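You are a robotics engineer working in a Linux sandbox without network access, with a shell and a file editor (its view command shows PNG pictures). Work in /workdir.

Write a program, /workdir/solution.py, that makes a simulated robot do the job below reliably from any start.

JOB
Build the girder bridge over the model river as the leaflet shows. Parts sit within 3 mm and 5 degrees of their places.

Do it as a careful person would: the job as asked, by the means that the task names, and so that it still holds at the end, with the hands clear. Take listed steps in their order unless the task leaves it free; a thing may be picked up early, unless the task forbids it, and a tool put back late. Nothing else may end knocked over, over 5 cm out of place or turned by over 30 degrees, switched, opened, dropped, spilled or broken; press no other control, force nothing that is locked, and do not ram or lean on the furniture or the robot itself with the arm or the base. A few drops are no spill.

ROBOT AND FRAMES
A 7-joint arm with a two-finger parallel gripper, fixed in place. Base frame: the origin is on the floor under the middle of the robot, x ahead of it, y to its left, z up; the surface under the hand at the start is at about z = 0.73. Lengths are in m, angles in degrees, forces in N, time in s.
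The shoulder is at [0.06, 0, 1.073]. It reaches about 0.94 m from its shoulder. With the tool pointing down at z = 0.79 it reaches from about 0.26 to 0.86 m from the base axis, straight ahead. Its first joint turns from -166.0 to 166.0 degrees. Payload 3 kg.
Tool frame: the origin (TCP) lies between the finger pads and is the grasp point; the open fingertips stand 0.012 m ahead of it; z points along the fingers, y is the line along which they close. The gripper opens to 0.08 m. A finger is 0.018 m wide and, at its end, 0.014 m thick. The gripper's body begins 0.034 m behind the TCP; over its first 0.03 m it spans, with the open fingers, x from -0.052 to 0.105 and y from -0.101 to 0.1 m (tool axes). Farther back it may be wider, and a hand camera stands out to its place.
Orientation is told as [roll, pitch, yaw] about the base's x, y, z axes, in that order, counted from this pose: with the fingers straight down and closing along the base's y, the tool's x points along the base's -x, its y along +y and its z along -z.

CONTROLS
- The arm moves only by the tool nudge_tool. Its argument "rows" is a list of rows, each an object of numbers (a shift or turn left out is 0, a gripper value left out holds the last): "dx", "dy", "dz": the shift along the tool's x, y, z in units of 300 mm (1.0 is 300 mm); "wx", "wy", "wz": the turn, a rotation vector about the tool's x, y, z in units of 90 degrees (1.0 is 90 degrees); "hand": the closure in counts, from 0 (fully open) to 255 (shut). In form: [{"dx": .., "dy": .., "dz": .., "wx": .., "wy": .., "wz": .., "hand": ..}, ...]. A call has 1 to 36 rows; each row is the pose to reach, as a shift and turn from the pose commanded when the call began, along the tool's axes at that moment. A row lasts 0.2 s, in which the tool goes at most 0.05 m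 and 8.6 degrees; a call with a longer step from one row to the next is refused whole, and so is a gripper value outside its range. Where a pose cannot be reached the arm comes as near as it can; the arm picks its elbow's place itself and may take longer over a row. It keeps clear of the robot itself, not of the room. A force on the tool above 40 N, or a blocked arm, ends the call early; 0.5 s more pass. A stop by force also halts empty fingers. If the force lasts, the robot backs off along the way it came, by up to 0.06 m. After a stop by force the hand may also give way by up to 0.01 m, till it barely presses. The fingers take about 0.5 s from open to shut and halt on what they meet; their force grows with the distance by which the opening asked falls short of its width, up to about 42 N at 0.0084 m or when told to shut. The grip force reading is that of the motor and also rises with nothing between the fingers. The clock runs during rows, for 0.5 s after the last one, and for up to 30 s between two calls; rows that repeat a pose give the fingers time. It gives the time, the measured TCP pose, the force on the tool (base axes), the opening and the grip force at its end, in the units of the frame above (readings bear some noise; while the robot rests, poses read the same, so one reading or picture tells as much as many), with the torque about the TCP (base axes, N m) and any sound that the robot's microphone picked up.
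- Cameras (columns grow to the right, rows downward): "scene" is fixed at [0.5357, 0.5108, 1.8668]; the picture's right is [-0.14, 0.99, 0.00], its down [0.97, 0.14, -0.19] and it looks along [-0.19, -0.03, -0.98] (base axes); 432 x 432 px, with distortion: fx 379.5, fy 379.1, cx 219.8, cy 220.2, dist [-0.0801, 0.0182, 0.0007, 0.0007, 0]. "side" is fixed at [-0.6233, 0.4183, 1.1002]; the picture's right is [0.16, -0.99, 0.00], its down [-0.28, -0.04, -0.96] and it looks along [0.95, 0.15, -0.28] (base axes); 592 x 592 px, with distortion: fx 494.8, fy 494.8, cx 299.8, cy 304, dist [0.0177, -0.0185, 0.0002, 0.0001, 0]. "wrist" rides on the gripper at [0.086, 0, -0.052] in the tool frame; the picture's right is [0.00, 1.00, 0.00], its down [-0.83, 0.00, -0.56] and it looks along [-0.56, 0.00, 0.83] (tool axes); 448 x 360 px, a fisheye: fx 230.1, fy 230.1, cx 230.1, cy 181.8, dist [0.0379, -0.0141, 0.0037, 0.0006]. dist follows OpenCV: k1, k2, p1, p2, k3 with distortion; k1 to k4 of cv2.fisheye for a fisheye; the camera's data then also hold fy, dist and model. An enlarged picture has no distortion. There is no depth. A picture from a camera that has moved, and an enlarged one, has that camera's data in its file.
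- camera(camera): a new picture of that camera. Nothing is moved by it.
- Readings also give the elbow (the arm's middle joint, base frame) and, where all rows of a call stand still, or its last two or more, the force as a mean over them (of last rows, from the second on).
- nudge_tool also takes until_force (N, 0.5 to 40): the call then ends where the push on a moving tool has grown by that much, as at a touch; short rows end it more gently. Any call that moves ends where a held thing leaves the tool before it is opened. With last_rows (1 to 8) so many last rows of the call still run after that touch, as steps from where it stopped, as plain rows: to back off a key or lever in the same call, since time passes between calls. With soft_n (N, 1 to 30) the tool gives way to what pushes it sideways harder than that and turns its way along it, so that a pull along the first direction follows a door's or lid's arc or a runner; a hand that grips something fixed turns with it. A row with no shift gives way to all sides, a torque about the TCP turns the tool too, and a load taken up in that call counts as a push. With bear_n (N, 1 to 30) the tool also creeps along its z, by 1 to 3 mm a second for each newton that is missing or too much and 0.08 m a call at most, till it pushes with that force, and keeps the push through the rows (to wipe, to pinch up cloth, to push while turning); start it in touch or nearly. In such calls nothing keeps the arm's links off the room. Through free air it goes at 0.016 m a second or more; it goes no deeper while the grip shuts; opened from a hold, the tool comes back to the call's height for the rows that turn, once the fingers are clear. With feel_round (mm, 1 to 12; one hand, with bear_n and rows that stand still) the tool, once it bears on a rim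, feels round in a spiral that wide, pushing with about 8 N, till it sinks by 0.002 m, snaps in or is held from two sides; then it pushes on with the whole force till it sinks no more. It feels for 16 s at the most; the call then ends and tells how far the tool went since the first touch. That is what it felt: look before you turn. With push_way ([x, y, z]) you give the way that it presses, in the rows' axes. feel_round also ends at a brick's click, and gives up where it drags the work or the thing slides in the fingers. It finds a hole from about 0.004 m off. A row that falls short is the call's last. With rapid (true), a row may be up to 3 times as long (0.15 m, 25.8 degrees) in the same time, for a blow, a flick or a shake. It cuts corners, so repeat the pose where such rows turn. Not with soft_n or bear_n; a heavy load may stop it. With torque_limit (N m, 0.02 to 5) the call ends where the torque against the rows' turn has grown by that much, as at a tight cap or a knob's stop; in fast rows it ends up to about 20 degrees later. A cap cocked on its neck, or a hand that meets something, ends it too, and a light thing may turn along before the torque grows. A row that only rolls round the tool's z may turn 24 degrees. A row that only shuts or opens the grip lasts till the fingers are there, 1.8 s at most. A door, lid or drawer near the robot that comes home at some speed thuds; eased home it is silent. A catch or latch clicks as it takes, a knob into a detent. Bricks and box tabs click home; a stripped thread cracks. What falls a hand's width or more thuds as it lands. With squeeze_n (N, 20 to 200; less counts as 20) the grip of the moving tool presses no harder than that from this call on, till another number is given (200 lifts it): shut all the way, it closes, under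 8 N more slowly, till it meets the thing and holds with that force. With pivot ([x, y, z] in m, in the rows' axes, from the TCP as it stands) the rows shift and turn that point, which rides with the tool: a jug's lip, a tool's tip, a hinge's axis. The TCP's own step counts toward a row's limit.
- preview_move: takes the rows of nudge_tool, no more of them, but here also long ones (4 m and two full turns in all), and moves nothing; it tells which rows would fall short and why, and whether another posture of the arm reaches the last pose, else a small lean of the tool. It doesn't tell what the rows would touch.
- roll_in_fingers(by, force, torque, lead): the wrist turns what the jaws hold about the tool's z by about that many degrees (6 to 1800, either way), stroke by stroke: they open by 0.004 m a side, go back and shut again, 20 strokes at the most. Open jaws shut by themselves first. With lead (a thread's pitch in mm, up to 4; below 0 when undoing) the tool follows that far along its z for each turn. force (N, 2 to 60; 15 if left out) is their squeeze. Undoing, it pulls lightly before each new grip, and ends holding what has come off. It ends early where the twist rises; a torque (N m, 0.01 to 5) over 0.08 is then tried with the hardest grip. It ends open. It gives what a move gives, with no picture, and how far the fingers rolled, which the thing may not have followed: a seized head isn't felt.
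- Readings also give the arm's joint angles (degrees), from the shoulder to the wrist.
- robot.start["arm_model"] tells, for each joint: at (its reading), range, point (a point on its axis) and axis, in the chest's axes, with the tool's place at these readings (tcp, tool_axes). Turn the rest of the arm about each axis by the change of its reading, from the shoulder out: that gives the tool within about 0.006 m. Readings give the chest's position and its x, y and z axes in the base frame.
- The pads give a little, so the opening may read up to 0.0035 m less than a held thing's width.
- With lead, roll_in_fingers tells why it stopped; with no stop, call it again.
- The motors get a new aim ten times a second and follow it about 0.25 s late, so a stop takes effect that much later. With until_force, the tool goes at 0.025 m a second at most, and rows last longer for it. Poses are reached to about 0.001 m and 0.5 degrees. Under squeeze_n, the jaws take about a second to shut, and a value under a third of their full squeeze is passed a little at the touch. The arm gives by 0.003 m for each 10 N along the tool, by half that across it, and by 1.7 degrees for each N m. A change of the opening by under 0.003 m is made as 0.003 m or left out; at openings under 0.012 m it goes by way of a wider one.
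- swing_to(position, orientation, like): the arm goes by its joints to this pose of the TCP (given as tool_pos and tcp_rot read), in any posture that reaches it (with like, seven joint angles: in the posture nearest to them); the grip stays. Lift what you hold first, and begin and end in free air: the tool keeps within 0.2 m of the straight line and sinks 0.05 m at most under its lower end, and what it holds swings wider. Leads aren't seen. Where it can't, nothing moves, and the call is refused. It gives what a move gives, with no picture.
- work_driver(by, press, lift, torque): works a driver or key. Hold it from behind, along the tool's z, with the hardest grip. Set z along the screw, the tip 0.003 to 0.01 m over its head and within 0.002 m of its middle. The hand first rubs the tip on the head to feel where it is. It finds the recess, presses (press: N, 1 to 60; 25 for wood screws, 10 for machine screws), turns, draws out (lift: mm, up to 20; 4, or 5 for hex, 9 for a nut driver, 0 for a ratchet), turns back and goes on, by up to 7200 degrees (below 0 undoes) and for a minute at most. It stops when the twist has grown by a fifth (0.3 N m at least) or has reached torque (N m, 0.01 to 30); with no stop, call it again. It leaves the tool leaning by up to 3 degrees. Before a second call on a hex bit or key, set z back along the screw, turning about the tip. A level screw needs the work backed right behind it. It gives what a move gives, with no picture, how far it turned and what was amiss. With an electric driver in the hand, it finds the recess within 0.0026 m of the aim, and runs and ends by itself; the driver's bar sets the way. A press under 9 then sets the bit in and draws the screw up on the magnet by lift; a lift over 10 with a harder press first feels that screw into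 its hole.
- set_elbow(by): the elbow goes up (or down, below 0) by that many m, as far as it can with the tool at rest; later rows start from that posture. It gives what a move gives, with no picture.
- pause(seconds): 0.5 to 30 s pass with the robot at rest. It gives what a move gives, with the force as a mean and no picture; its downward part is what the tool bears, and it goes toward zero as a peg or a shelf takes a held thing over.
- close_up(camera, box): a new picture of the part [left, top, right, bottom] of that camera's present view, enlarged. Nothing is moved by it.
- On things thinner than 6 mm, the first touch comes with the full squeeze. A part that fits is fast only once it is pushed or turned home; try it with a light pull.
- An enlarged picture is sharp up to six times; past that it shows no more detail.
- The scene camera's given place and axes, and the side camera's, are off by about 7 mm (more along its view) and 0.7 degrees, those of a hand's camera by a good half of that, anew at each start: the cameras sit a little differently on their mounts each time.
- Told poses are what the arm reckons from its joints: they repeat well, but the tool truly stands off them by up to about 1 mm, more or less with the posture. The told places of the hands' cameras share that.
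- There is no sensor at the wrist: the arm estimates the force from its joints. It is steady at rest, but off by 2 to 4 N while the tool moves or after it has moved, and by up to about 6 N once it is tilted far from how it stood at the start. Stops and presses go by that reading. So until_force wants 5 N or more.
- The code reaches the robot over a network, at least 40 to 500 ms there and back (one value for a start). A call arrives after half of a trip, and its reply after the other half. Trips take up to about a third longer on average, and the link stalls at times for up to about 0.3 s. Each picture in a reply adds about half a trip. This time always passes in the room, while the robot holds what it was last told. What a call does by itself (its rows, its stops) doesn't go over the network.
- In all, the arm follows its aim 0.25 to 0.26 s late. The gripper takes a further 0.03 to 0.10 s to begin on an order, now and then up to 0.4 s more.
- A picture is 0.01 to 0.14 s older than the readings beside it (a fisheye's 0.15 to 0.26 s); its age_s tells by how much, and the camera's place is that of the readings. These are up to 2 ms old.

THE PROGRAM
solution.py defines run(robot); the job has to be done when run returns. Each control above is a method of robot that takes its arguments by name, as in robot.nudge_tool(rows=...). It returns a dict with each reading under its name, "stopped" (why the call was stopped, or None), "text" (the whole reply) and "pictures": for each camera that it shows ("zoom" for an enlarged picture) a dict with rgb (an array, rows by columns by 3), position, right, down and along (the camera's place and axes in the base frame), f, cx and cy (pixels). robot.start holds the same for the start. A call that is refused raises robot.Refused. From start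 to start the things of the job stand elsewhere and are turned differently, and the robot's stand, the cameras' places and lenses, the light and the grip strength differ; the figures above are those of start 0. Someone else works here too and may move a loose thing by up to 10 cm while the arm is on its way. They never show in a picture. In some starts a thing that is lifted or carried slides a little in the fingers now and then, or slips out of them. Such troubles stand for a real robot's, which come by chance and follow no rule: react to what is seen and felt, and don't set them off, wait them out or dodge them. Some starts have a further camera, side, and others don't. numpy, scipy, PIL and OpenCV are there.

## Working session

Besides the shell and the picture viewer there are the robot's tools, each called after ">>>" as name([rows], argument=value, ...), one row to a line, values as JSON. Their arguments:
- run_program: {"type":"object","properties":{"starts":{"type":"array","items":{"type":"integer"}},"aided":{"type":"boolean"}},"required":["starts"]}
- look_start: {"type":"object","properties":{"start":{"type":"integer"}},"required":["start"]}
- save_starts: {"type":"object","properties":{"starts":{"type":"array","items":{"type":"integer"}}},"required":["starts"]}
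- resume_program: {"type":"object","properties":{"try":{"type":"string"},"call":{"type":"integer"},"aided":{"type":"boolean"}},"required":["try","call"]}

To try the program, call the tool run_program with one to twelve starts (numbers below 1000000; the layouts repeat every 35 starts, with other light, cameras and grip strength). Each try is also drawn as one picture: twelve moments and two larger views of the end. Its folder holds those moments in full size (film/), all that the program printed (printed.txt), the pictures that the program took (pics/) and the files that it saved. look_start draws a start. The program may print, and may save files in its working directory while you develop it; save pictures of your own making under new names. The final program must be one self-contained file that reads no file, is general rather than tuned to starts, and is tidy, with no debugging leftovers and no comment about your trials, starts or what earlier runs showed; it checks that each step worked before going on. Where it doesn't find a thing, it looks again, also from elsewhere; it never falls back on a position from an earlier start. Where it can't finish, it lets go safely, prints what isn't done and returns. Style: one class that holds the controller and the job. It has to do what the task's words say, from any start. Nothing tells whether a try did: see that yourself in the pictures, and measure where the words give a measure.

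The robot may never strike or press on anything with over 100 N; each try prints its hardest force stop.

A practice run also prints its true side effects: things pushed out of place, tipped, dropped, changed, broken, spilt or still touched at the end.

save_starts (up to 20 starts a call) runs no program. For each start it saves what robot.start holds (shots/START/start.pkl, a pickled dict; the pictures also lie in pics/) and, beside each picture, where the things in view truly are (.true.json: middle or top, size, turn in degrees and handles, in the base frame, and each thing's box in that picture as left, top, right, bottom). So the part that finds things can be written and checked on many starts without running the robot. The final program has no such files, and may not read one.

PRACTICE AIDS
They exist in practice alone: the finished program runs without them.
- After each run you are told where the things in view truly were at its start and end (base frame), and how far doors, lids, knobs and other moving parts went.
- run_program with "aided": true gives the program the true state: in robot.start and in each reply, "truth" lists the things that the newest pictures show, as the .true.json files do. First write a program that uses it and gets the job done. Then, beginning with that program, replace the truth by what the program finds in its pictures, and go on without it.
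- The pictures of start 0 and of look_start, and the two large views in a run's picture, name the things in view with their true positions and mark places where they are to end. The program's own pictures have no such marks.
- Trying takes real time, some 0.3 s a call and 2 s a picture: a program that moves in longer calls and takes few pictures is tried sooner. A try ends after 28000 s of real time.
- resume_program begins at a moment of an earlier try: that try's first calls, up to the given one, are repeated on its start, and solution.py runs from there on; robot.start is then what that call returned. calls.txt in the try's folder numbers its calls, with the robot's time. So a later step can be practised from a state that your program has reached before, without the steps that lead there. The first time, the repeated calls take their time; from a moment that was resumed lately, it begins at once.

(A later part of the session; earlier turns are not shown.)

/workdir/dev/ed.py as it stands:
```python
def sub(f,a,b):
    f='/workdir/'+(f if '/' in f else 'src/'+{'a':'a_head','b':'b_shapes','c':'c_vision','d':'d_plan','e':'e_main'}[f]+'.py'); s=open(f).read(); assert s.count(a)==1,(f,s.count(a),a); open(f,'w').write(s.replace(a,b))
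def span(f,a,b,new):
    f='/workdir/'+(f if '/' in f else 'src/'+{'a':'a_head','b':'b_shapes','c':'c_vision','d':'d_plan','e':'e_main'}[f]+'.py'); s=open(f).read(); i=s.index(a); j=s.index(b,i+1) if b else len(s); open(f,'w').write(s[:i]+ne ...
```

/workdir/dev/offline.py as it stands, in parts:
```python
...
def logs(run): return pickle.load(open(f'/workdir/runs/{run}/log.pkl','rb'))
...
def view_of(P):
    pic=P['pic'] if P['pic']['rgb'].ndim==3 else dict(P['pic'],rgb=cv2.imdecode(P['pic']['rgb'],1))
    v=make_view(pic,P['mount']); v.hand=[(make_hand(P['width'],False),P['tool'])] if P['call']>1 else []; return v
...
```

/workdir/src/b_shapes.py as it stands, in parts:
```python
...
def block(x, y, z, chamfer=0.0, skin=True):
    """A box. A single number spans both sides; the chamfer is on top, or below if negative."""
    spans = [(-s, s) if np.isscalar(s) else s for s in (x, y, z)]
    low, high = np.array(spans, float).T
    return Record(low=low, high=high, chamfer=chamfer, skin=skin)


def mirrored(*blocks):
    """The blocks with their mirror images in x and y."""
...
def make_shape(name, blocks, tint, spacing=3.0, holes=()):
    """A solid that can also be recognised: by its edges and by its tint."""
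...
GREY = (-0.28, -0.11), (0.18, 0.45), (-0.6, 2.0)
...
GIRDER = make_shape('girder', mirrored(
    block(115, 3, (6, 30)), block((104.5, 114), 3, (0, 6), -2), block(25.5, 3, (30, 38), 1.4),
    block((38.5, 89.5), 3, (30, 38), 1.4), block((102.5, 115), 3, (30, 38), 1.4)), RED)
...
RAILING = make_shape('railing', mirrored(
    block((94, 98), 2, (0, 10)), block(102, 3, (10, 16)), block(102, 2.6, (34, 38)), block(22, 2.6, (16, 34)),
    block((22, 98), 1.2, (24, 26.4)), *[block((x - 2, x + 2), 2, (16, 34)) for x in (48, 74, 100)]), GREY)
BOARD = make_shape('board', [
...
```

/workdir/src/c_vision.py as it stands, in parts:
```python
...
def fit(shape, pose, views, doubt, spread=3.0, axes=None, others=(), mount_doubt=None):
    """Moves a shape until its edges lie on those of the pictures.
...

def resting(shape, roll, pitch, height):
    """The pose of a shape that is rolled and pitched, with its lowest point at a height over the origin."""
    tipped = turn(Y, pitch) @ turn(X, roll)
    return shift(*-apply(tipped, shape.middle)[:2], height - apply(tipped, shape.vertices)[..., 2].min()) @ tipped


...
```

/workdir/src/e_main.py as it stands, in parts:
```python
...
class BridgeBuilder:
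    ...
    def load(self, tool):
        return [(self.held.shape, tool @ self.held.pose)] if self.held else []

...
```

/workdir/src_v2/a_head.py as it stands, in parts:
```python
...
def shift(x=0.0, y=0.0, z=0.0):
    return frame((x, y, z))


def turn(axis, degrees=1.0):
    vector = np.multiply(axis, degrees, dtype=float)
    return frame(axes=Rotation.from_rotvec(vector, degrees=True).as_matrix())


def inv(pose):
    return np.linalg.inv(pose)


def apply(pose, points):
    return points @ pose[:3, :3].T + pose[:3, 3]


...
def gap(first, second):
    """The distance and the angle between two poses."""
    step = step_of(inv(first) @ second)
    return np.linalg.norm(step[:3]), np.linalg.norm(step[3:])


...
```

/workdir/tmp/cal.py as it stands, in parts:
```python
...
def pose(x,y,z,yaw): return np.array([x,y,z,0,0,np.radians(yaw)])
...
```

View /workdir/tmp/a.png

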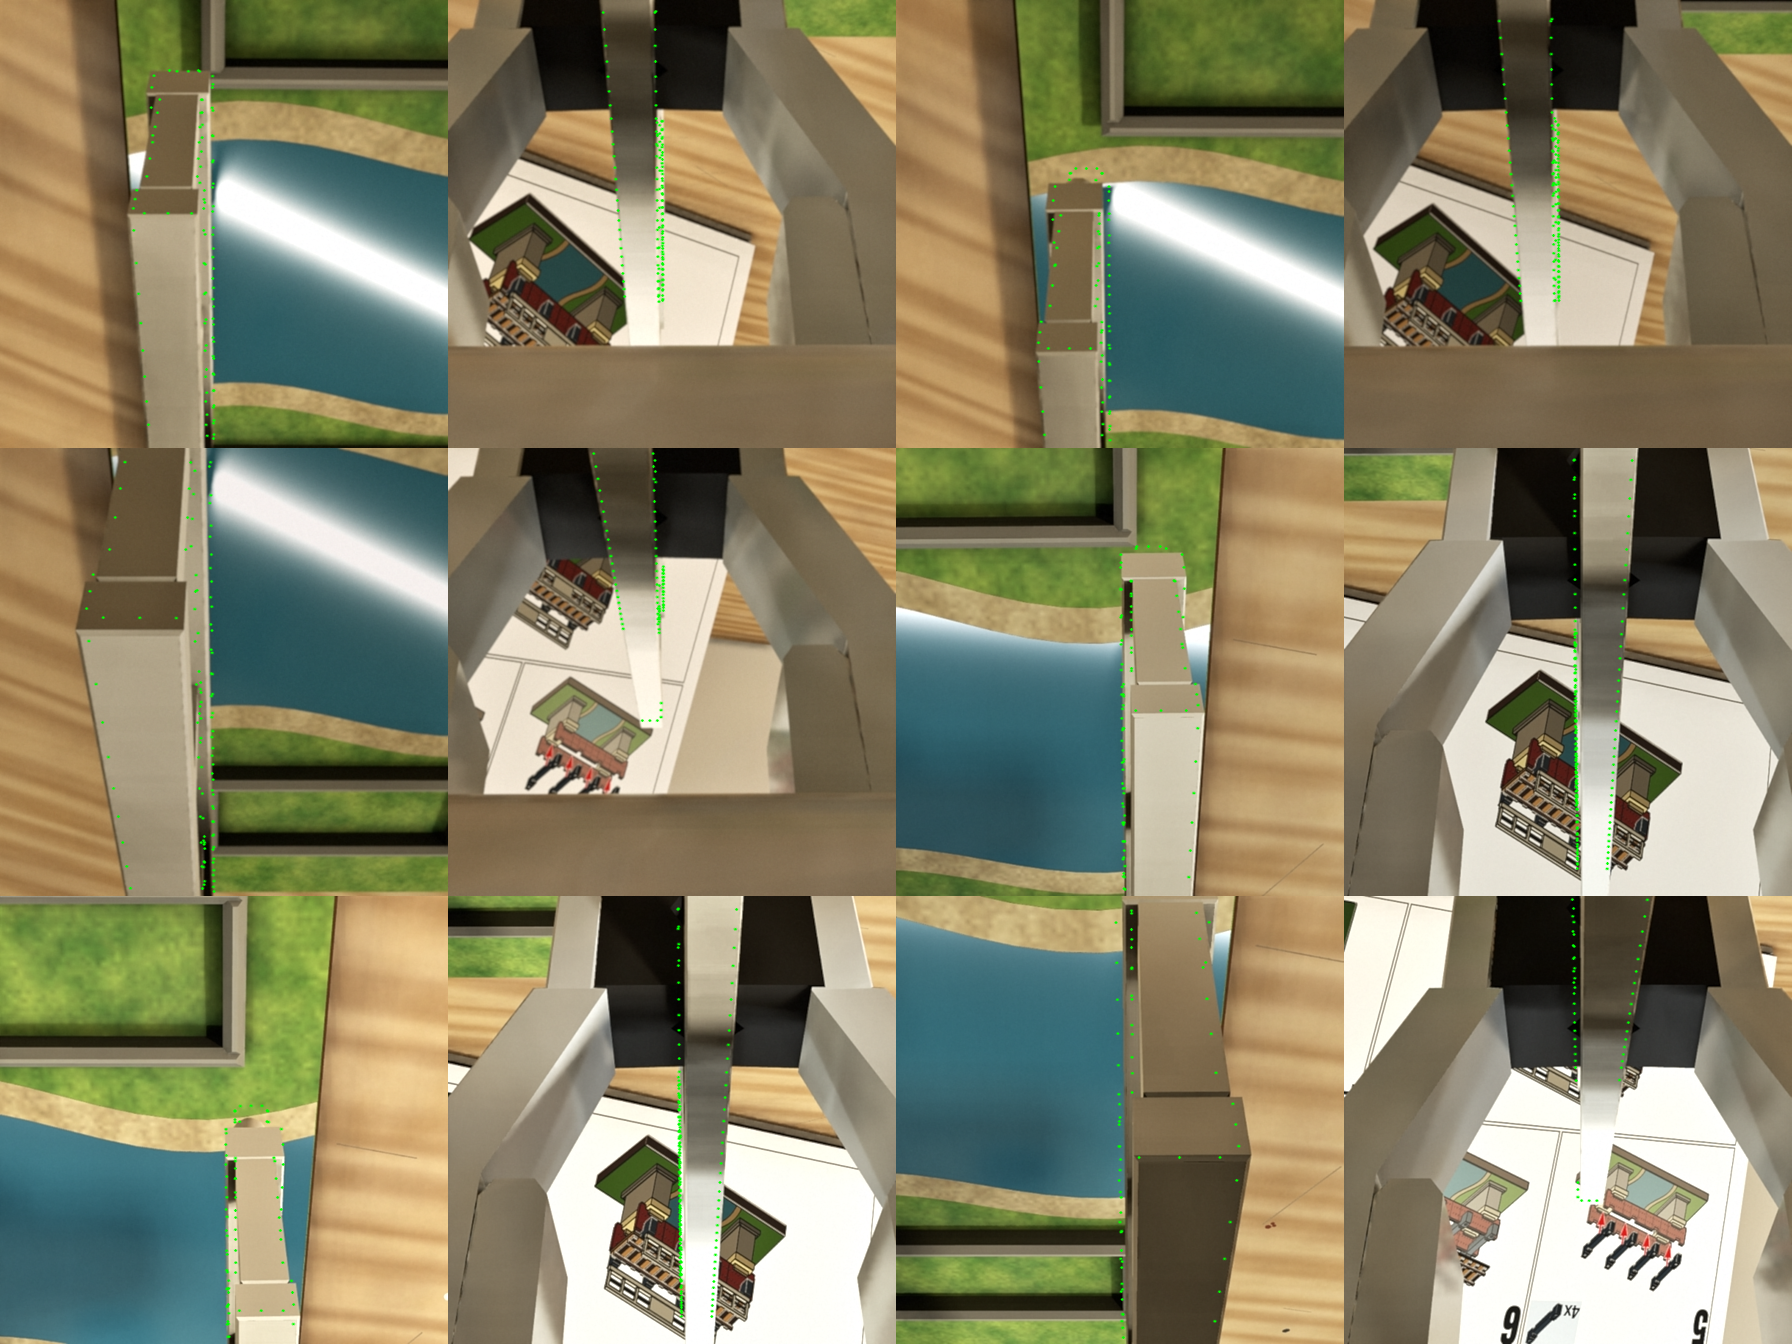

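```bash
cd /workdir && cat > tmp/h3.py <<'E'
import sys; sys.path.insert(0,'/workdir/dev')
from offline import *
np.set_printoptions(precision=1)
def rail(tw=2.6,px=99.6,pw=2,bw=3,z1=34,z2=16,z3=10,top=38,sp=1.0,end=102):
    return make_shape('railing', mirrored(
    block((94, 98), 2, (0, z3)), block(end, bw, (z3, z2)), block(end, tw, (z1, top)), block(22, 2.6, (z2, z1)),
    block((22, 98), 1.2, (24, 26.4)), *[block((x - 2, x + 2), pw, (z2, z1)) for x in (48, 74, px)]), GREY, sp)
data=[]
for run in ('016_start109','016_start116','016_start119'):
    D=pickle.load(open(f'runs/{run}/data.pkl','rb')); P,_=logs(run)
    for d in D:
        if d['name']=='railing' and d['grasp'][0]>=42 or d['name']=='railing' and d['grasp']==(28,-12):
            data.append((d,[view_of(P[i]) for i in d['ids'][2:3]],P[d['ids'][0]]['tool']))
def ev(**k):
    sh=rail(**k); keep=abs(sh.points[:,0])>70; sh.points,sh.ways=sh.points[keep],sh.ways[keep]; out=[]
    for d,V,tool in data:
        r=fit(sh,tool@d['hold'],V,(1,.5,1,.4,.5,.4),1.0,tool); out.append(r.match)
    return np.mean(out)
base=dict(tw=2.6,px=99.6,pw=2,bw=3,z1=34,z2=16,z3=10,end=102)
print(len(data),ev(**base))
for k,ds in dict(tw=.15,px=.3,pw=.15,bw=.15,z1=.5,z2=.7,z3=.7,end=.5).items():
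    print(k,[(round(base[k]+s*ds,2),round(ev(**{**base,k:base[k]+s*ds}),3)) for s in (-2,-1,1,2)],flush=True)
E
time python tmp/h3.py
```

```text
12 0.7794745093702374
tw [(2.3, np.float64(0.769)), (2.45, np.float64(0.782)), (2.75, np.float64(0.763)), (2.9, np.float64(0.767))]
px [(99.0, np.float64(0.761)), (99.3, np.float64(0.771)), (99.9, np.float64(0.779)), (100.2, np.float64(0.781))]
pw [(1.7, np.float64(0.694)), (1.85, np.float64(0.747)), (2.15, np.float64(0.777)), (2.3, np.float64(0.739))]
bw [(2.7, np.float64(0.733)), (2.85, np.float64(0.762)), (3.15, np.float64(0.772)), (3.3, np.float64(0.75))]
z1 [(33.0, np.float64(0.747)), (33.5, np.float64(0.762)), (34.5, np.float64(0.779)), (35.0, np.float64(0.766))]
z2 [(14.6, np.float64(0.767)), (15.3, np.float64(0.778)), (16.7, np.float64(0.767)), (17.4, np.float64(0.753))]
z3 [(8.6, np.float64(0.765)), (9.3, np.float64(0.77)), (10.7, np.float64(0.773)), (11.4, np.float64(0.76))]
end [(101.0, np.float64(0.753)), (101.5, np.float64(0.767)), (102.5, np.float64(0.767)), (103.0, np.float64(0.741))]
real	0m6.915s
user	0m6.993s
sys	0m0.108s
```

```bash
cd /workdir && cat > tmp/h4.py <<'E'
import sys; sys.path.insert(0,'/workdir/dev')
from offline import *
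np.set_printoptions(precision=1)
def rail(tw=2.5,px=99.6,pw=2,bw=3,z1=34,z2=16,z3=10,top=38,sp=3.0,end=102):
    return make_shape('railing', mirrored(
    block((94.3, 97.7), 1.7, (0, z3)), block(end, bw, (z3, z2)), block(end, tw, (z1, top)), block(22, 2.5, (z2, z1)),
    block((22, 98), 1.2, (24, 26.4)), *[block((x - 2, x + 2), pw, (z2, z1)) for x in (48, 74, px)]), GREY, sp)
def dense(sh,k):
    c=abs(sh.ways[:,1])>.9; s=Record(**vars(sh))
    s.points=np.vstack([sh.points]+[sh.points[c]]*(k-1)); s.ways=np.vstack([sh.ways]+[sh.ways[c]]*(k-1)); return s
data=[]
for run in ('016_start109','016_start116','016_start119'):
    D=pickle.load(open(f'runs/{run}/data.pkl','rb')); P,_=logs(run)
    for d in D:
        if d['tag']=='base': data.append((run[-3:],d,[view_of(P[i]) for i in d['ids']],P[d['ids'][0]]['tool']))
SL=[(0,0,0),(0,4.5,0),(0,0,5),(0,0,-5),(3,2,0),(0,3,3),(-4,0,-3),(0,6,-7)]
def est(sh,exp,V,tool,grid,doubt,spread,pen):
    best=None
    for x,z,p in grid:
        r=fit(sh,tool@shift(x,0,z)@turn(Y,p)@exp,V,doubt,spread,tool)
        d,a=gap(tool@exp@inv(exp),r.pose@inv(exp)); r.v=r.match*(1-pen*(d+a))
        if best is None or r.v>best.v: best=r
    return best
def test(kind,sh,ids,grid,doubt,spread,pen,verbose=True):
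    E=[]
    for run,d,V,tool in data:
        if d['name']!=kind or (kind=='railing' and d['grasp'] in ((28,0),(14,-12))): continue
        out=[]
        for x,z,p in SL:
            exp=inv(shift(x,0,z)@turn(Y,p))@d['hold']; r=est(sh,exp,[V[i] for i in ids],tool,grid,doubt,spread,pen)
            pts=np.array([[96,0,0],[-96,0,0]])*np.sign(d['hold'][0,0]); e=(apply(r.pose,pts)-apply(tool@d['hold'],pts))@(tool@d['hold'])[:3,:3]
            E.append(np.r_[e[0,0],e[:,2]]); out.append(f'{e[0,0]:4.1f}{e[0,2]:5.1f}{e[1,2]:5.1f} {r.match:.2f}|')
        if verbose: print(run,f"{str(d['grasp']):9}",*out,flush=True)
    E=abs(np.array(E)); print(kind,ids,doubt,spread,pen,'x>1.3',(E[:,0]>1.3).mean().round(2),'far>6',(E[:,2]>6).mean().round(2),'med',np.median(E,0),flush=True)
if __name__=='__main__':
    grid=list(product((0,3,-3),(0,3,6),(0,3,-3,6,-6)))
    test('railing',dense(rail(),4),[2],grid,(1,.5,1,.4,.7,.4),1.0,.004)
E
time python tmp/h4.py
```

```text
109 (42, 0)    0.4  0.4 -0.4 0.80|  0.7  1.8  3.2 0.81|  0.3  0.3 -0.9 0.80|  0.4  0.6  0.1 0.81|  0.6  1.4  2.6 0.81|  0.6  1.6  3.1 0.81|  0.4  0.5 -0.2 0.81|  0.6  1.3  1.6 0.81|
109 (56, 0)   -0.0  0.7  1.1 0.73|  0.1  1.2  3.0 0.74| -0.1  0.4 -0.2 0.73| -0.1  0.1 -1.3 0.73| -0.1  1.0  3.1 0.74|  0.3  1.8  5.3 0.74|  0.1  0.7  0.6 0.74|  0.5  1.4  2.5 0.73|
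109 (28, -12)  0.5  1.1  0.3 0.83|  0.4  1.7  3.5 0.83|  0.7  1.1 -0.9 0.83|  1.0  1.1 -2.2 0.83|  0.3  1.4  2.1 0.83|  0.2  1.5  3.0 0.83|  1.6  1.3 -4.3 0.82|  0.5  1.8  3.5 0.83|
119 (42, 0)   -0.6 -0.2  0.3 0.81| -0.4  0.4  2.0 0.82| -0.5  0.0  1.0 0.82| -0.3  0.4  1.7 0.81| -0.3  0.4  1.8 0.82| -0.1  0.9  2.6 0.81| -0.2  0.7  2.6 0.82| -0.3  0.5  2.0 0.82|
119 (56, 0)   -0.0  1.5  6.1 0.72|  0.1  1.8  7.1 0.72| -0.1  1.3  5.3 0.72|  0.1  1.7  6.8 0.73|  0.2  1.9  7.4 0.73| -0.0  1.5  6.1 0.72|  0.0  1.7  6.4 0.72|  0.4  2.3  8.4 0.73|
119 (28, -12)  0.6 -0.2 -2.5 0.83|  0.7  1.4  5.9 0.78|  1.1  0.6 -0.9 0.82|  1.2  0.3 -2.7 0.81|  0.8  0.8  2.0 0.77|  0.6 -0.2 -2.5 0.83|  1.3 -0.4 -7.1 0.82|  0.9  0.9  1.9 0.83|
railing [2] (1, 0.5, 1, 0.4, 0.7, 0.4) 1.0 0.004 x>1.3 0.04 far>6 0.17 med [0.4 1.  2.5]
real	0m18.694s
user	0m17.999s
sys	0m0.876s
```

```bash
cd /workdir && cat > tmp/h5.py <<'E'
import sys; sys.path.insert(0,'/workdir/tmp')
from h4 import *
grid=list(product((0,4,-4),(0,4),(0,3,-3,6,-6)))
test('railing',dense(rail(),4),[0,2],grid,(1.2,.5,1.2,.4,.8,.4),1.2,.004)
test('railing',dense(rail(),4),[2],grid,(1.2,.5,1.2,.4,.8,.4),1.2,.004)
test('girder',dense(GIRDER,4),[0],grid,(1.2,.5,1.2,.4,.8,.4),1.2,.004)
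test('girder',dense(GIRDER,4),[0,2],grid,(1.2,.5,1.2,.4,.8,.4),1.2,.004)
E
time python tmp/h5.py
```

```text
109 (42, 0)    0.4  0.7  0.4 0.61|  0.7  1.8  3.6 0.61|  0.4  0.9  1.2 0.61|  0.4  0.8  0.8 0.61|  0.5  1.1  1.5 0.61|  0.6  1.5  2.8 0.61|  0.4  0.7  0.4 0.61|  0.7  1.8  3.2 0.61|
109 (56, 0)    0.0  1.0  2.7 0.58|  0.0  1.1  3.1 0.58| -0.1  0.7  1.3 0.57|  4.6  3.4-25.0 0.58| -0.1  1.0  3.3 0.58| -0.1  1.2  4.3 0.57|  0.0  1.0  2.7 0.58|  0.1  1.2  3.4 0.58|
109 (28, -12)  0.1  1.1  1.4 0.61|  0.1  1.1  1.5 0.61|  0.1  1.0  1.4 0.61|  0.1  1.0  1.1 0.61|  0.2  1.0  1.1 0.62|  0.1  1.0  1.4 0.61|  0.1  1.0  1.0 0.62|  0.1  1.1  1.6 0.61|
119 (42, 0)   -0.5 -0.2  0.1 0.72| -0.2  0.5  2.0 0.70| -0.6 -0.3  0.1 0.72| -0.5 -0.2  0.3 0.71| -0.4  0.0  0.8 0.71| -0.3  0.4  1.8 0.71| -0.5 -0.2  0.2 0.71|  0.1  1.8  5.4 0.68|
119 (56, 0)   -0.5  0.7  3.5 0.65|  0.2  2.0  8.0 0.64| -0.5  0.6  3.1 0.65| -0.6  0.5  2.6 0.65| -0.3  1.0  4.5 0.65| -0.3  1.1  4.7 0.65| -0.2  1.2  4.7 0.65|  0.1  1.7  6.6 0.64|
119 (28, -12)  0.2  0.8  4.4 0.68|  0.3  1.3  7.0 0.68|  0.2  0.7  4.2 0.68|  0.1 -0.1  0.2 0.68|  0.2  0.8  4.7 0.69|  0.3  1.2  6.5 0.69|  0.2  0.8  4.4 0.68|  2.1 19.1-24.1 0.57|
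railing [0, 2] (1.2, 0.5, 1.2, 0.4, 0.8, 0.4) 1.2 0.004 x>1.3 0.04 far>6 0.12 med [0.2 1.  2.7]
109 (42, 0)    0.4  0.4 -0.4 0.80|  0.7  1.8  3.5 0.81|  0.3  0.3 -0.9 0.80|  0.4  0.6  0.0 0.81|  0.5  0.9  0.9 0.81|  0.6  1.5  2.6 0.81|  0.4  0.4 -0.4 0.80|  0.7  1.8  3.1 0.81|
109 (56, 0)    0.0  0.8  1.5 0.73|  0.1  0.9  2.1 0.74| -0.1  0.5  0.3 0.73|  0.1  1.1  2.9 0.74|  0.2  1.5  4.0 0.74|  0.3  1.8  5.2 0.74|  0.0  0.8  1.5 0.73|  0.1  1.1  2.5 0.74|
109 (28, -12)  0.4  1.2  0.5 0.83|  0.4  1.2  1.0 0.83|  0.7  1.1 -0.7 0.83|  0.9  1.1 -1.9 0.83|  0.3  1.3  1.9 0.83|  0.2  1.4  2.8 0.83|  0.4  1.2  0.5 0.83|  0.5  1.7  3.1 0.83|
119 (42, 0)   -0.4  0.2  1.4 0.82| -0.0  1.2  3.5 0.81| -0.3  0.6  2.2 0.82| -0.5 -0.0  0.8 0.81| -0.3  0.5  2.1 0.82| -0.3  0.5  2.1 0.82| -0.5 -0.2  0.2 0.81|  0.3  2.2  6.5 0.79|
119 (56, 0)    0.2  1.9  7.2 0.72|  0.2  1.9  7.4 0.72|  0.1  1.7  6.5 0.72| -0.0  1.5  5.9 0.72|  0.4  2.3  8.5 0.73|  0.4  2.2  8.1 0.73|  0.2  1.9  7.2 0.72|  0.2  2.0  7.5 0.72|
119 (28, -12)  1.5  0.3 -4.1 0.81|  1.4  0.3 -3.5 0.81|  0.8 -0.4 -4.6 0.82|  1.0 -0.4 -5.9 0.82|  0.6  0.5  1.2 0.77|  1.5  0.2 -5.0 0.81|  1.5  0.3 -3.9 0.81|  0.6  1.1  4.7 0.84|
railing [2] (1.2, 0.5, 1.2, 0.4, 0.8, 0.4) 1.2 0.004 x>1.3 0.08 far>6 0.17 med [0.4 1.1 2.7]
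109 (0, 0)    -0.1  0.1  0.7 0.59| -0.1  0.1  0.7 0.59| -0.1  0.1  0.8 0.59| -0.1  0.1  0.7 0.59|  1.6  2.0  0.6 0.57| -0.1  0.1  0.7 0.59| -0.1  0.1  0.7 0.59|  3.4  4.0  0.4 0.56|
109 (14, -12) -0.1 -0.2  0.4 0.50| -0.1 -0.2  0.4 0.50| -0.1 -0.2  0.3 0.50| -0.1 -0.2  0.4 0.50|  1.1  0.9  0.2 0.48| -0.1 -0.2  0.4 0.50| -0.1 -0.2  0.4 0.50|  0.9 25.4-17.2 0.86|
109 (56, 0)    0.7 -0.4 -0.2 0.62|  0.7 -0.4 -0.2 0.62|  0.5 -0.6 -0.3 0.62|  0.6 -0.5 -0.1 0.62|  0.8 -0.3 -0.3 0.62|  0.6 -0.5 -0.2 0.62|  0.7 -0.4 -0.2 0.62|  4.0  2.3 -2.6 0.57|
116 (0, 0)    -1.0 -3.3  1.5 0.61|  0.7 -1.6  1.5 0.64|  0.8 -1.4  1.4 0.67|  2.3  0.1  1.5 0.63|  0.7 -1.5  1.5 0.67| -1.0 -3.3  1.5 0.61|  4.2  2.3  1.1 0.60|  4.2  2.3  1.1 0.60|
116 (14, -12)  0.3 -0.3  0.7 0.64|  0.3 -0.3  0.7 0.64| -0.3 -0.7  2.8 0.57|  0.2 -0.4  0.8 0.64|  0.2 -0.4  0.8 0.64|  0.3 -0.4  0.7 0.64|  0.3 -0.3  0.7 0.64|  0.9 24.6-18.1 0.79|
116 (56, 0)    0.7  0.2  1.0 0.67|  0.6  0.1  1.2 0.68|  0.6  0.1  1.1 0.68|  0.4 -0.1  1.1 0.68|  0.5  0.1  1.1 0.68|  0.7  0.2  1.0 0.68|  0.7  0.2  1.0 0.67|  0.8  0.3  0.9 0.67|
119 (0, 0)    -0.5 -0.9  1.0 0.69| -0.5 -0.9  1.0 0.69| -0.5 -0.9  0.9 0.69| -0.5 -0.9  0.9 0.69|  1.3  0.7  0.9 0.68| -0.5 -0.9  1.0 0.69| -0.5 -0.9  1.0 0.69|  2.2  1.7  0.5 0.61|
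119 (14, -12) -0.1 -0.5  0.0 0.61| -0.1 -0.5  0.0 0.61| -0.8 -0.3 -0.4 0.55| -0.1 -0.5  0.1 0.61|  0.7  0.0 -0.1 0.56| -0.1 -0.5  0.0 0.61| -0.1 -0.5  0.0 0.61|  1.7  0.4 -0.1 0.51|
119 (56, 0)   -0.3 -0.1  0.3 0.70| -0.0  0.2 -0.0 0.70| -0.3 -0.0  0.3 0.71| -0.1  0.2  0.0 0.70|  0.1  0.3 -0.0 0.70| -0.2  0.1  0.0 0.70| -0.0  0.2 -0.0 0.70|  0.1  0.3 -0.1 0.70|
girder [0] (1.2, 0.5, 1.2, 0.4, 0.8, 0.4) 1.2 0.004 x>1.3 0.12 far>6 0.03 med [0.5 0.4 0.7]
109 (0, 0)    -0.1  0.3  0.5 0.59| -0.1  0.3  0.7 0.60| -0.1  0.3  0.6 0.60| -0.1  0.3  0.5 0.60|  1.5  2.1  0.4 0.59| -0.1  0.3  0.5 0.59| -0.1  0.3  0.5 0.59|  3.1  3.8  0.4 0.59|
109 (14, -12) -0.0 -0.2  0.4 0.54| -0.0 -0.1  0.4 0.54|  0.0 -0.1  0.4 0.55| -0.0 -0.1  0.4 0.54|  0.3  0.1  0.4 0.54| -0.0 -0.2  0.4 0.54| -0.0 -0.2  0.4 0.54|  1.0 25.0-17.3 0.83|
109 (56, 0)    0.9 -0.3 -0.4 0.65|  0.9 -0.3 -0.4 0.65|  0.9 -0.3 -0.4 0.65|  0.9 -0.3 -0.6 0.65|  0.8 -0.3 -0.4 0.65|  0.9 -0.3 -0.5 0.65|  0.9 -0.3 -0.5 0.65|  3.9  2.2 -2.9 0.58|
116 (0, 0)     0.4 -1.6  1.1 0.63|  0.8 -1.3  1.3 0.69|  0.8 -1.3  1.2 0.69|  2.3  0.4  1.2 0.66|  0.7 -1.4  1.4 0.69|  2.3  0.3  1.4 0.67|  0.4 -1.6  1.1 0.63|  4.0  2.4  0.9 0.62|
116 (14, -12)  0.3 -0.4  0.8 0.68|  0.3 -0.4  0.8 0.68|  0.2 -0.5  0.8 0.69|  0.2 -0.5  0.8 0.68|  0.1 -0.6  0.8 0.69|  0.3 -0.4  0.7 0.68|  0.3 -0.4  0.8 0.68|  0.9 24.9-17.8 0.75|
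116 (56, 0)    0.6  0.2  1.0 0.72|  0.8  0.3  0.9 0.72|  0.7  0.2  0.9 0.72|  0.7  0.2  0.8 0.72|  0.7  0.2  0.9 0.72|  0.7  0.2  0.9 0.72|  0.7  0.3  0.8 0.71|  1.0  1.3  3.5 0.61|
119 (0, 0)    -0.5 -0.9  1.0 0.71| -0.4 -0.8  0.9 0.71| -0.5 -0.8  1.0 0.71| -0.4 -0.8  1.0 0.70|  1.3  0.7  1.0 0.69| -0.5 -0.9  1.0 0.71| -0.5 -0.9  1.0 0.71|  2.0  1.5  0.5 0.65|
119 (14, -12) -1.3 -2.2  0.8 0.47| -1.3 -2.2  0.8 0.48|  0.0 -0.9  1.6 0.48| -1.3 -2.3  0.8 0.48|  0.7 -0.5  0.4 0.48| -1.3 -2.3  0.8 0.47| -1.3 -2.2  0.8 0.47| -0.4 17.8-18.0 0.44|
119 (56, 0)   -0.0  0.2 -0.1 0.72| -0.0  0.2 -0.1 0.73| -0.0  0.2 -0.1 0.72|  0.0  0.2 -0.2 0.73| -0.1  0.1 -0.1 0.73|  0.0  0.2 -0.1 0.72|  0.1  0.3 -0.2 0.72|  0.7  3.0  7.5 0.54|
girder [0, 2] (1.2, 0.5, 1.2, 0.4, 0.8, 0.4) 1.2 0.004 x>1.3 0.18 far>6 0.06 med [0.5 0.4 0.8]
real	1m50.786s
user	2m9.612s
sys	0m0.884s
```

```bash
cd /workdir && cat > tmp/h5.py <<'E'
import sys; sys.path.insert(0,'/workdir/tmp')
import h4; from h4 import *
def est(sh,exp,V,tool,grid,doubt,spread,pen):
    R=[fit(sh,tool@shift(x,0,z)@turn(Y,p)@exp,V,doubt,spread,tool) for x,z,p in grid]
    for r in R:
        d,a=gap(tool,r.pose@inv(exp)); r.v=(r.match-.25)*min(1,r.count/R[0].count+.2)*(1-pen*(d+a))
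    return max(R,key=lambda r:r.v)
h4.est=est
k=int(sys.argv[1])
grid=list(product((0,4,-4),(0,4),(0,3,-3,6,-6)))
for doubt in [(4,.5,3,.4,2,.4),(2.5,.5,2.5,.4,1.2,.4)]:
  if k: test('railing',dense(rail(),4),[0,2],grid,doubt,1.2,.006)
  else: test('girder',dense(GIRDER,4),[0],grid,doubt,1.2,.006)
E
export OMP_NUM_THREADS=1; python tmp/h5.py 0 > tmp/o0 & python tmp/h5.py 1 > tmp/o1; wait; cat tmp/o0 tmp/o1
```

```text
109 (0, 0)    -0.1  0.1  0.7 0.59| -0.1  0.1  0.7 0.59| -0.1  0.1  0.7 0.59| -0.1  0.1  0.8 0.59|  1.6  2.0  0.5 0.57| -0.1  0.1  0.7 0.59| -0.1  0.1  0.7 0.59|  3.2  3.7  0.4 0.58|
109 (14, -12) -0.1 -0.2  0.4 0.50| -0.1 -0.2  0.4 0.50| -0.1 -0.2  0.4 0.50| -0.1 -0.2  0.4 0.50|  1.1  0.9  0.2 0.48| -0.1 -0.2  0.4 0.50| -0.1 -0.2  0.4 0.50|  0.4 21.6-11.2 0.55|
109 (56, 0)    0.7 -0.4 -0.2 0.62|  0.7 -0.4 -0.2 0.62|  0.7 -0.4 -0.2 0.62|  0.7 -0.4 -0.2 0.62|  0.7 -0.4 -0.2 0.62|  0.7 -0.4 -0.2 0.62|  0.7 -0.4 -0.2 0.62|  4.1  2.4 -2.7 0.57|
116 (0, 0)    -1.0 -3.3  1.5 0.61|  0.7 -1.6  1.5 0.64|  0.7 -1.5  1.4 0.67|  2.3  0.1  1.5 0.63|  0.7 -1.5  1.4 0.67|  2.3  0.1  1.5 0.64| -1.0 -3.3  1.5 0.61|  4.2  2.3  1.1 0.60|
116 (14, -12)  0.3 -0.3  0.7 0.64|  0.3 -0.3  0.7 0.64| -0.3 -0.7  2.7 0.56|  0.2 -0.4  0.8 0.64|  0.2 -0.4  0.8 0.64|  0.3 -0.3  0.7 0.64|  0.3 -0.3  0.7 0.64|  8.4 25.8-13.0 0.67|
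116 (56, 0)    0.7  0.2  1.0 0.68|  0.8  0.2  1.0 0.68|  0.7  0.2  1.0 0.68|  0.8  0.2  0.9 0.68|  0.7  0.2  1.0 0.69|  0.7  0.2  1.0 0.68|  0.7  0.2  1.0 0.68|  0.8  0.3  1.0 0.68|
119 (0, 0)    -0.5 -0.9  0.9 0.69| -0.5 -0.8  0.9 0.69| -0.5 -0.9  0.9 0.69| -0.5 -0.9  0.9 0.69|  1.3  0.7  0.9 0.68| -0.5 -0.9  0.9 0.69| -0.4 -0.8  0.9 0.69|  2.1  1.5  0.6 0.64|
119 (14, -12) -0.1 -0.5  0.0 0.61| -0.1 -0.5  0.0 0.61|  1.1  0.1 -0.1 0.55| -0.1 -0.5  0.0 0.61|  0.6 -0.0 -0.1 0.56| -0.1 -0.5  0.0 0.61| -0.1 -0.5  0.0 0.61|  0.5 -0.0 -0.1 0.59|
119 (56, 0)    0.0  0.2 -0.0 0.70| -0.1  0.2  0.0 0.70| -0.0  0.2 -0.0 0.70| -0.0  0.2 -0.0 0.70| -0.1  0.1  0.1 0.70| -0.0  0.2 -0.0 0.70| -0.0  0.2 -0.0 0.70| -0.0  0.2 -0.0 0.70|
girder [0] (4, 0.5, 3, 0.4, 2, 0.4) 1.2 0.006 x>1.3 0.12 far>6 0.03 med [0.5 0.3 0.7]
109 (0, 0)    -0.1  0.1  0.7 0.59| -0.1  0.1  0.7 0.59| -0.1  0.1  0.7 0.59| -0.1  0.1  0.7 0.59|  1.6  2.0  0.6 0.57| -0.1  0.1  0.7 0.59| -0.1  0.1  0.7 0.59|  3.2  3.8  0.3 0.57|
109 (14, -12) -0.1 -0.2  0.4 0.50| -0.1 -0.2  0.4 0.50| -0.1 -0.2  0.4 0.50| -0.1 -0.2  0.4 0.50|  1.1  0.9  0.2 0.48| -0.1 -0.2  0.4 0.50| -0.1 -0.2  0.4 0.50|  0.4 21.6-11.2 0.55|
109 (56, 0)    0.7 -0.4 -0.2 0.62|  0.7 -0.4 -0.2 0.62|  0.7 -0.5 -0.2 0.62|  0.7 -0.4 -0.3 0.62|  0.7 -0.5 -0.2 0.62|  0.7 -0.4 -0.2 0.62|  0.7 -0.4 -0.2 0.62|  4.1  2.4 -2.7 0.57|
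116 (0, 0)    -1.0 -3.3  1.5 0.61|  0.7 -1.6  1.5 0.64|  0.7 -1.5  1.4 0.67|  2.3  0.1  1.5 0.63|  0.8 -1.4  1.4 0.67|  2.3  0.0  1.5 0.64|  4.2  2.3  1.1 0.60|  4.2  2.3  1.1 0.60|
116 (14, -12)  0.3 -0.3  0.7 0.64|  0.3 -0.3  0.7 0.64| -0.3 -0.7  2.7 0.56|  0.2 -0.4  0.8 0.64|  0.2 -0.4  0.8 0.64|  0.3 -0.3  0.7 0.64|  0.3 -0.3  0.7 0.64|  6.3 25.3-13.4 0.67|
116 (56, 0)    0.6  0.1  1.1 0.68|  0.8  0.3  0.9 0.68|  0.7  0.2  1.0 0.68|  0.7  0.2  0.9 0.68|  0.7  0.2  1.1 0.69|  0.7  0.2  0.9 0.68|  0.8  0.2  0.9 0.68|  0.8  0.3  0.9 0.68|
119 (0, 0)    -0.5 -0.9  0.9 0.69| -0.5 -0.9  0.9 0.69| -0.5 -0.9  0.9 0.69| -0.5 -0.9  0.9 0.69|  1.3  0.7  0.9 0.68| -0.5 -0.9  0.9 0.69| -0.5 -0.9  0.9 0.69|  2.1  1.5  0.5 0.64|
119 (14, -12) -0.1 -0.5  0.0 0.61| -0.1 -0.5  0.0 0.61| -0.9 -0.4 -0.4 0.55| -0.1 -0.5  0.0 0.61|  0.6 -0.0 -0.1 0.56| -0.1 -0.5  0.0 0.61| -0.1 -0.5  0.0 0.61|  0.6  0.0 -0.1 0.58|
119 (56, 0)   -0.1  0.1  0.1 0.70| -0.0  0.2 -0.0 0.70| -0.1  0.2  0.0 0.70| -0.0  0.2  0.0 0.70| -0.3 -0.0  0.3 0.70| -0.0  0.2 -0.0 0.70| -0.0  0.2 -0.0 0.70|  0.0  0.2 -0.1 0.70|
girder [0] (2.5, 0.5, 2.5, 0.4, 1.2, 0.4) 1.2 0.006 x>1.3 0.14 far>6 0.03 med [0.5 0.4 0.7]
109 (42, 0)    0.4  0.8  0.7 0.61|  0.5  0.9  0.9 0.61|  0.4  0.7  0.5 0.61|  0.4  0.7  0.5 0.62|  0.4  0.8  0.9 0.61|  0.3  0.9  1.6 0.62|  0.5  0.9  0.9 0.61|  0.5  1.1  1.5 0.61|
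109 (56, 0)    0.2  1.7  5.4 0.58|  0.4  2.2  7.1 0.57|  0.2  1.6  5.1 0.58|  0.2  1.6  5.1 0.58|  0.3  2.0  6.5 0.58|  0.3  2.0  6.8 0.58|  0.4  2.1  6.8 0.58|  0.4  2.3  7.6 0.57|
109 (28, -12)  0.1  1.1  1.4 0.61|  0.1  1.1  1.7 0.61|  0.1  1.1  1.7 0.61|  0.1  1.1  1.5 0.61|  0.1  1.1  1.5 0.61|  0.1  1.1  1.7 0.61|  0.1  1.1  1.5 0.61|  0.1  1.1  1.7 0.62|
119 (42, 0)   -0.3  0.4  1.7 0.70| -0.2  0.8  3.0 0.70| -0.3  0.5  2.2 0.70| -0.3  0.3  1.2 0.70| -0.2  0.9  3.1 0.70| -0.2  0.7  2.5 0.70| -0.3  0.4  1.7 0.70| -0.1  0.9  3.2 0.68|
119 (56, 0)    0.2  1.9  7.4 0.65|  0.4  2.3  8.7 0.64|  0.2  2.0  7.7 0.65|  0.2  1.9  7.2 0.65|  0.3  2.2  8.5 0.65|  0.3  2.1  7.8 0.64|  0.3  2.2  8.4 0.64|  0.3  2.0  7.7 0.65|
119 (28, -12)  0.3  0.9  5.2 0.68|  0.3  1.1  5.9 0.68|  0.3  1.1  5.8 0.68|  0.2  0.9  5.3 0.69|  0.3  1.1  5.9 0.69|  0.3  1.1  6.1 0.69|  0.3  0.9  5.3 0.68|  9.6 20.3-48.7 0.62|
railing [0, 2] (4, 0.5, 3, 0.4, 2, 0.4) 1.2 0.006 x>1.3 0.02 far>6 0.31 med [0.3 1.1 4.1]
109 (42, 0)    0.4  0.7  0.7 0.61|  0.5  0.8  0.9 0.61|  0.5  1.0  1.3 0.61|  0.4  0.6  0.2 0.61|  0.5  0.9  1.1 0.61|  0.5  1.2  2.0 0.61|  0.4  0.8  0.8 0.61|  0.5  1.1  1.6 0.61|
109 (56, 0)    0.0  1.2  3.8 0.58|  0.2  1.7  5.5 0.58|  0.2  1.5  4.5 0.58| -0.0  0.9  2.7 0.58|  0.1  1.4  4.5 0.58|  0.3  2.0  6.6 0.57|  0.2  1.7  5.3 0.58|  5.2  4.7-20.4 0.56|
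109 (28, -12)  0.1  1.1  1.4 0.61|  0.1  1.1  1.7 0.61|  0.1  1.1  1.5 0.61|  0.1  1.1  1.4 0.61|  0.2  1.1  1.4 0.61|  0.1  1.1  1.7 0.61|  0.1  1.1  1.4 0.61|  0.1  1.1  1.6 0.62|
119 (42, 0)   -0.3  0.5  2.0 0.71| -0.2  0.9  3.2 0.70| -0.3  0.4  1.9 0.71| -0.4  0.3  1.4 0.71| -0.3  0.3  1.2 0.70| -0.3  0.5  1.9 0.71| -0.3  0.4  1.8 0.71| -0.1  0.9  3.0 0.69|
119 (56, 0)   -0.1  1.4  5.5 0.64|  0.3  2.1  8.0 0.65|  0.2  2.0  7.6 0.65|  0.2  1.9  7.4 0.65|  0.2  1.9  7.4 0.65|  0.2  1.9  7.4 0.65|  0.2  1.9  7.2 0.65|  0.2  2.0  7.4 0.64|
119 (28, -12)  0.2  0.9  5.4 0.69|  0.3  1.2  6.4 0.68|  0.2  0.8  4.8 0.68|  0.2  0.8  4.8 0.69|  0.2  0.8  4.5 0.68|  0.3  1.1  6.3 0.69|  0.3  1.0  5.5 0.68|  4.9  1.3-14.0 0.58|
railing [0, 2] (2.5, 0.5, 2.5, 0.4, 1.2, 0.4) 1.2 0.006 x>1.3 0.04 far>6 0.25 med [0.2 1.1 3.1]
```

```bash
cd /workdir && cat > tmp/e1.py <<'E'
import sys; sys.path.insert(0,'/workdir/dev')
from ed import *
sub('b','''    block((94, 98), 2, (0, 10)), block(102, 3, (10, 16)), block(102, 2.6, (34, 38)), block(22, 2.6, (16, 34)),
    block((22, 98), 1.2, (24, 26.4)), *[block((x - 2, x + 2), 2, (16, 34)) for x in (48, 74, 100)]), GREY)''',
'''    block((94.2, 97.8), 1.8, (0, 10)), block(102, 3, (10, 16)), block(102, 2.5, (34, 38)), block(22, 2.5, (16, 34)),
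    block((22, 98), 1.2, (24, 26.4)), *[block((x - 2, x + 2), 2, (16, 34)) for x in (48, 74, 99.6)]), GREY)''')
sub('c','''def resting(shape, roll, pitch, height):''','''def fit_held(shape, hold, tool, views):
    """The best fit of a part that was last seen at 'hold' in the tool's frame, and may have slid between the pads."""
    # Only the edges that run from pad to pad show such a slide well, so they count several times.
    index = np.repeat(np.arange(len(shape.points)), np.where(abs(shape.ways @ hold[1, :3]) > 0.9, 4, 1))
    shape = Record(**{**vars(shape), 'points': shape.points[index], 'ways': shape.ways[index]})

    def tries(pose, *slides):
        return [fit(shape, tool @ shift(x, 0, z) @ turn(Y, pitch) @ pose, views, (1.5, 0.5, 1.5, 0.4, 1, 0.4), 1.2, tool)
                for x, z, pitch in product(*slides)]

    def worth(result):
        slide = sum(gap(tool, result.pose @ inv(hold)))
        return (result.match - 0.25) * min(result.count / (results[0].count + 1) + 0.2, 1) * (1 - 0.008 * slide)

    results = tries(hold, (0, 4, -4), (0, 4), (0, 3, -3, 6, -6))
    if max(results, key=worth).match < 0.47:
        results += tries(hold, (0, 5, -5, 10, -10), (0, 4, 8), (0, 5, -5, 9, -9, 13, -13))
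    results += tries(inv(tool) @ max(results, key=worth).pose, (0, 1.7, -1.7), (0, 1.5, -1.5), (0.5, -0.5))
    return max(results, key=worth)


def resting(shape, roll, pitch, height):''')
E
python tmp/e1.py; cat > tmp/h5.py <<'E'
import sys; sys.path.insert(0,'/workdir/tmp')
import h4; from h4 import *
h4.est=lambda sh,exp,V,tool,*a: fit_held(sh,exp,tool,V)
h4.SL[-1]=(0,4.5,-5)
k=int(sys.argv[1])
if k: test('railing',RAILING,[0,2],0,0,0,0)
else: test('girder',GIRDER,[0],0,0,0,0)
E
export OMP_NUM_THREADS=1; time (python tmp/h5.py 0 > tmp/o0 & python tmp/h5.py 1 > tmp/o1; wait); cat tmp/o0 tmp/o1
```

```text
109 (0, 0)    -0.1  0.1  0.8 0.59| -0.1  0.1  0.8 0.59| -0.1  0.1  0.8 0.59| -0.1  0.1  0.7 0.59| -0.1  0.2  0.7 0.59| -0.1  0.1  0.8 0.59| -0.1  0.1  0.8 0.59| -0.1  0.1  0.7 0.59|
109 (14, -12) -0.2 -0.3  0.5 0.50| -0.2 -0.3  0.5 0.50| -0.2 -0.3  0.5 0.50| -0.2 -0.3  0.5 0.50| -0.1 -0.2  0.4 0.50| -0.1 -0.2  0.5 0.50| -0.2 -0.3  0.5 0.50|  4.3 24.3-13.5 0.69|
109 (56, 0)    0.8 -0.3 -0.3 0.62|  0.8 -0.3 -0.3 0.62|  0.8 -0.3 -0.3 0.62|  0.8 -0.3 -0.4 0.62|  0.8 -0.3 -0.3 0.62|  0.8 -0.3 -0.3 0.62|  0.8 -0.3 -0.3 0.62|  0.8 -0.3 -0.3 0.62|
116 (0, 0)     0.7 -1.5  1.4 0.67|  0.7 -1.5  1.4 0.67|  0.7 -1.5  1.4 0.67|  0.7 -1.5  1.4 0.67|  0.7 -1.5  1.4 0.67|  0.7 -1.5  1.4 0.67|  2.3  0.1  1.5 0.64|  0.7 -1.4  1.4 0.67|
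116 (14, -12)  0.2 -0.4  0.8 0.64|  0.2 -0.4  0.8 0.64|  0.2 -0.5  0.8 0.65|  0.1 -0.5  0.8 0.65|  0.1 -0.5  0.8 0.65|  0.2 -0.4  0.8 0.64|  0.2 -0.4  0.7 0.64|  0.1 -0.5  0.8 0.65|
116 (56, 0)    0.5  0.0  1.2 0.68|  0.8  0.3  1.0 0.68|  0.5  0.0  1.1 0.68|  0.5  0.0  1.1 0.68|  0.5  0.0  1.2 0.68|  0.5 -0.0  1.2 0.68|  0.8  0.3  0.8 0.67|  0.7  0.2  1.0 0.68|
119 (0, 0)    -0.5 -0.9  0.9 0.71| -0.5 -0.9  0.9 0.71| -0.5 -0.9  0.9 0.71| -0.5 -0.9  0.9 0.72| -0.4 -0.8  0.9 0.70| -0.5 -0.9  0.9 0.71| -0.5 -0.9  0.9 0.71| -0.5 -0.9  0.9 0.72|
119 (14, -12) -0.1 -0.5  0.1 0.63| -0.1 -0.5  0.1 0.63| -0.1 -0.5  0.0 0.62| -0.1 -0.5  0.1 0.63| -0.1 -0.5  0.0 0.61| -0.1 -0.5  0.1 0.63| -0.1 -0.5  0.1 0.63| -0.1 -0.5  0.1 0.63|
119 (56, 0)   -0.1  0.1  0.1 0.73| -0.1  0.1  0.0 0.73|  0.0  0.2 -0.1 0.73| -0.1  0.1  0.1 0.73| -0.1  0.1  0.1 0.73| -0.1  0.1  0.1 0.73| -0.1  0.1  0.1 0.73| -0.1  0.1  0.0 0.73|
girder [0] 0 0 0 x>1.3 0.03 far>6 0.01 med [0.2 0.3 0.8]
109 (42, 0)    0.5  1.0  1.3 0.61|  0.6  1.4  2.2 0.61|  0.5  0.9  1.1 0.61|  0.5  1.1  1.6 0.61|  0.5  1.2  1.8 0.61|  0.5  1.1  1.6 0.61|  0.5  1.0  1.3 0.61|  0.5  1.1  1.5 0.61|
109 (56, 0)    0.1  1.0  2.4 0.58|  0.1  1.0  2.6 0.58|  0.1  1.0  2.6 0.58|  0.1  1.2  3.4 0.58|  0.0  1.1  3.2 0.58|  0.2  1.3  3.6 0.58|  0.1  1.0  2.4 0.58|  0.1  1.2  3.4 0.58|
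109 (28, -12)  0.0  1.0  1.6 0.62|  0.0  1.1  1.7 0.62|  0.1  1.1  1.7 0.62|  0.0  1.0  1.6 0.61|  0.1  1.0  1.6 0.61|  0.1  1.1  1.7 0.62|  0.0  1.0  1.6 0.62|  0.1  1.5  3.8 0.62|
119 (42, 0)   -0.4  0.3  1.8 0.71| -0.3  0.7  3.0 0.71| -0.5  0.2  1.6 0.71| -0.5  0.0  1.1 0.71| -0.2  0.8  3.1 0.71| -0.2  0.8  3.1 0.71| -0.3  0.7  3.0 0.71| -0.2  0.8  3.1 0.71|
119 (56, 0)   -0.4  0.9  4.4 0.64|  0.1  2.0  8.0 0.65|  0.2  2.1  8.4 0.65| -0.3  1.1  4.8 0.64|  0.1  1.9  7.7 0.65|  0.1  1.9  7.7 0.65|  0.1  1.9  7.5 0.65|  0.2  2.0  8.1 0.65|
119 (28, -12)  0.4  1.0  5.3 0.69|  0.3  1.1  6.0 0.70|  0.3  1.1  5.6 0.69|  0.2  0.3  1.9 0.67|  0.3  1.1  6.1 0.69|  0.3  1.2  6.4 0.69|  0.4  1.1  5.9 0.70|  0.3  1.2  6.3 0.69|
railing [0, 2] 0 0 0 x>1.3 0.0 far>6 0.19 med [0.2 1.1 3. ]
real	0m34.539s
user	1m2.482s
sys	0m1.689s
```

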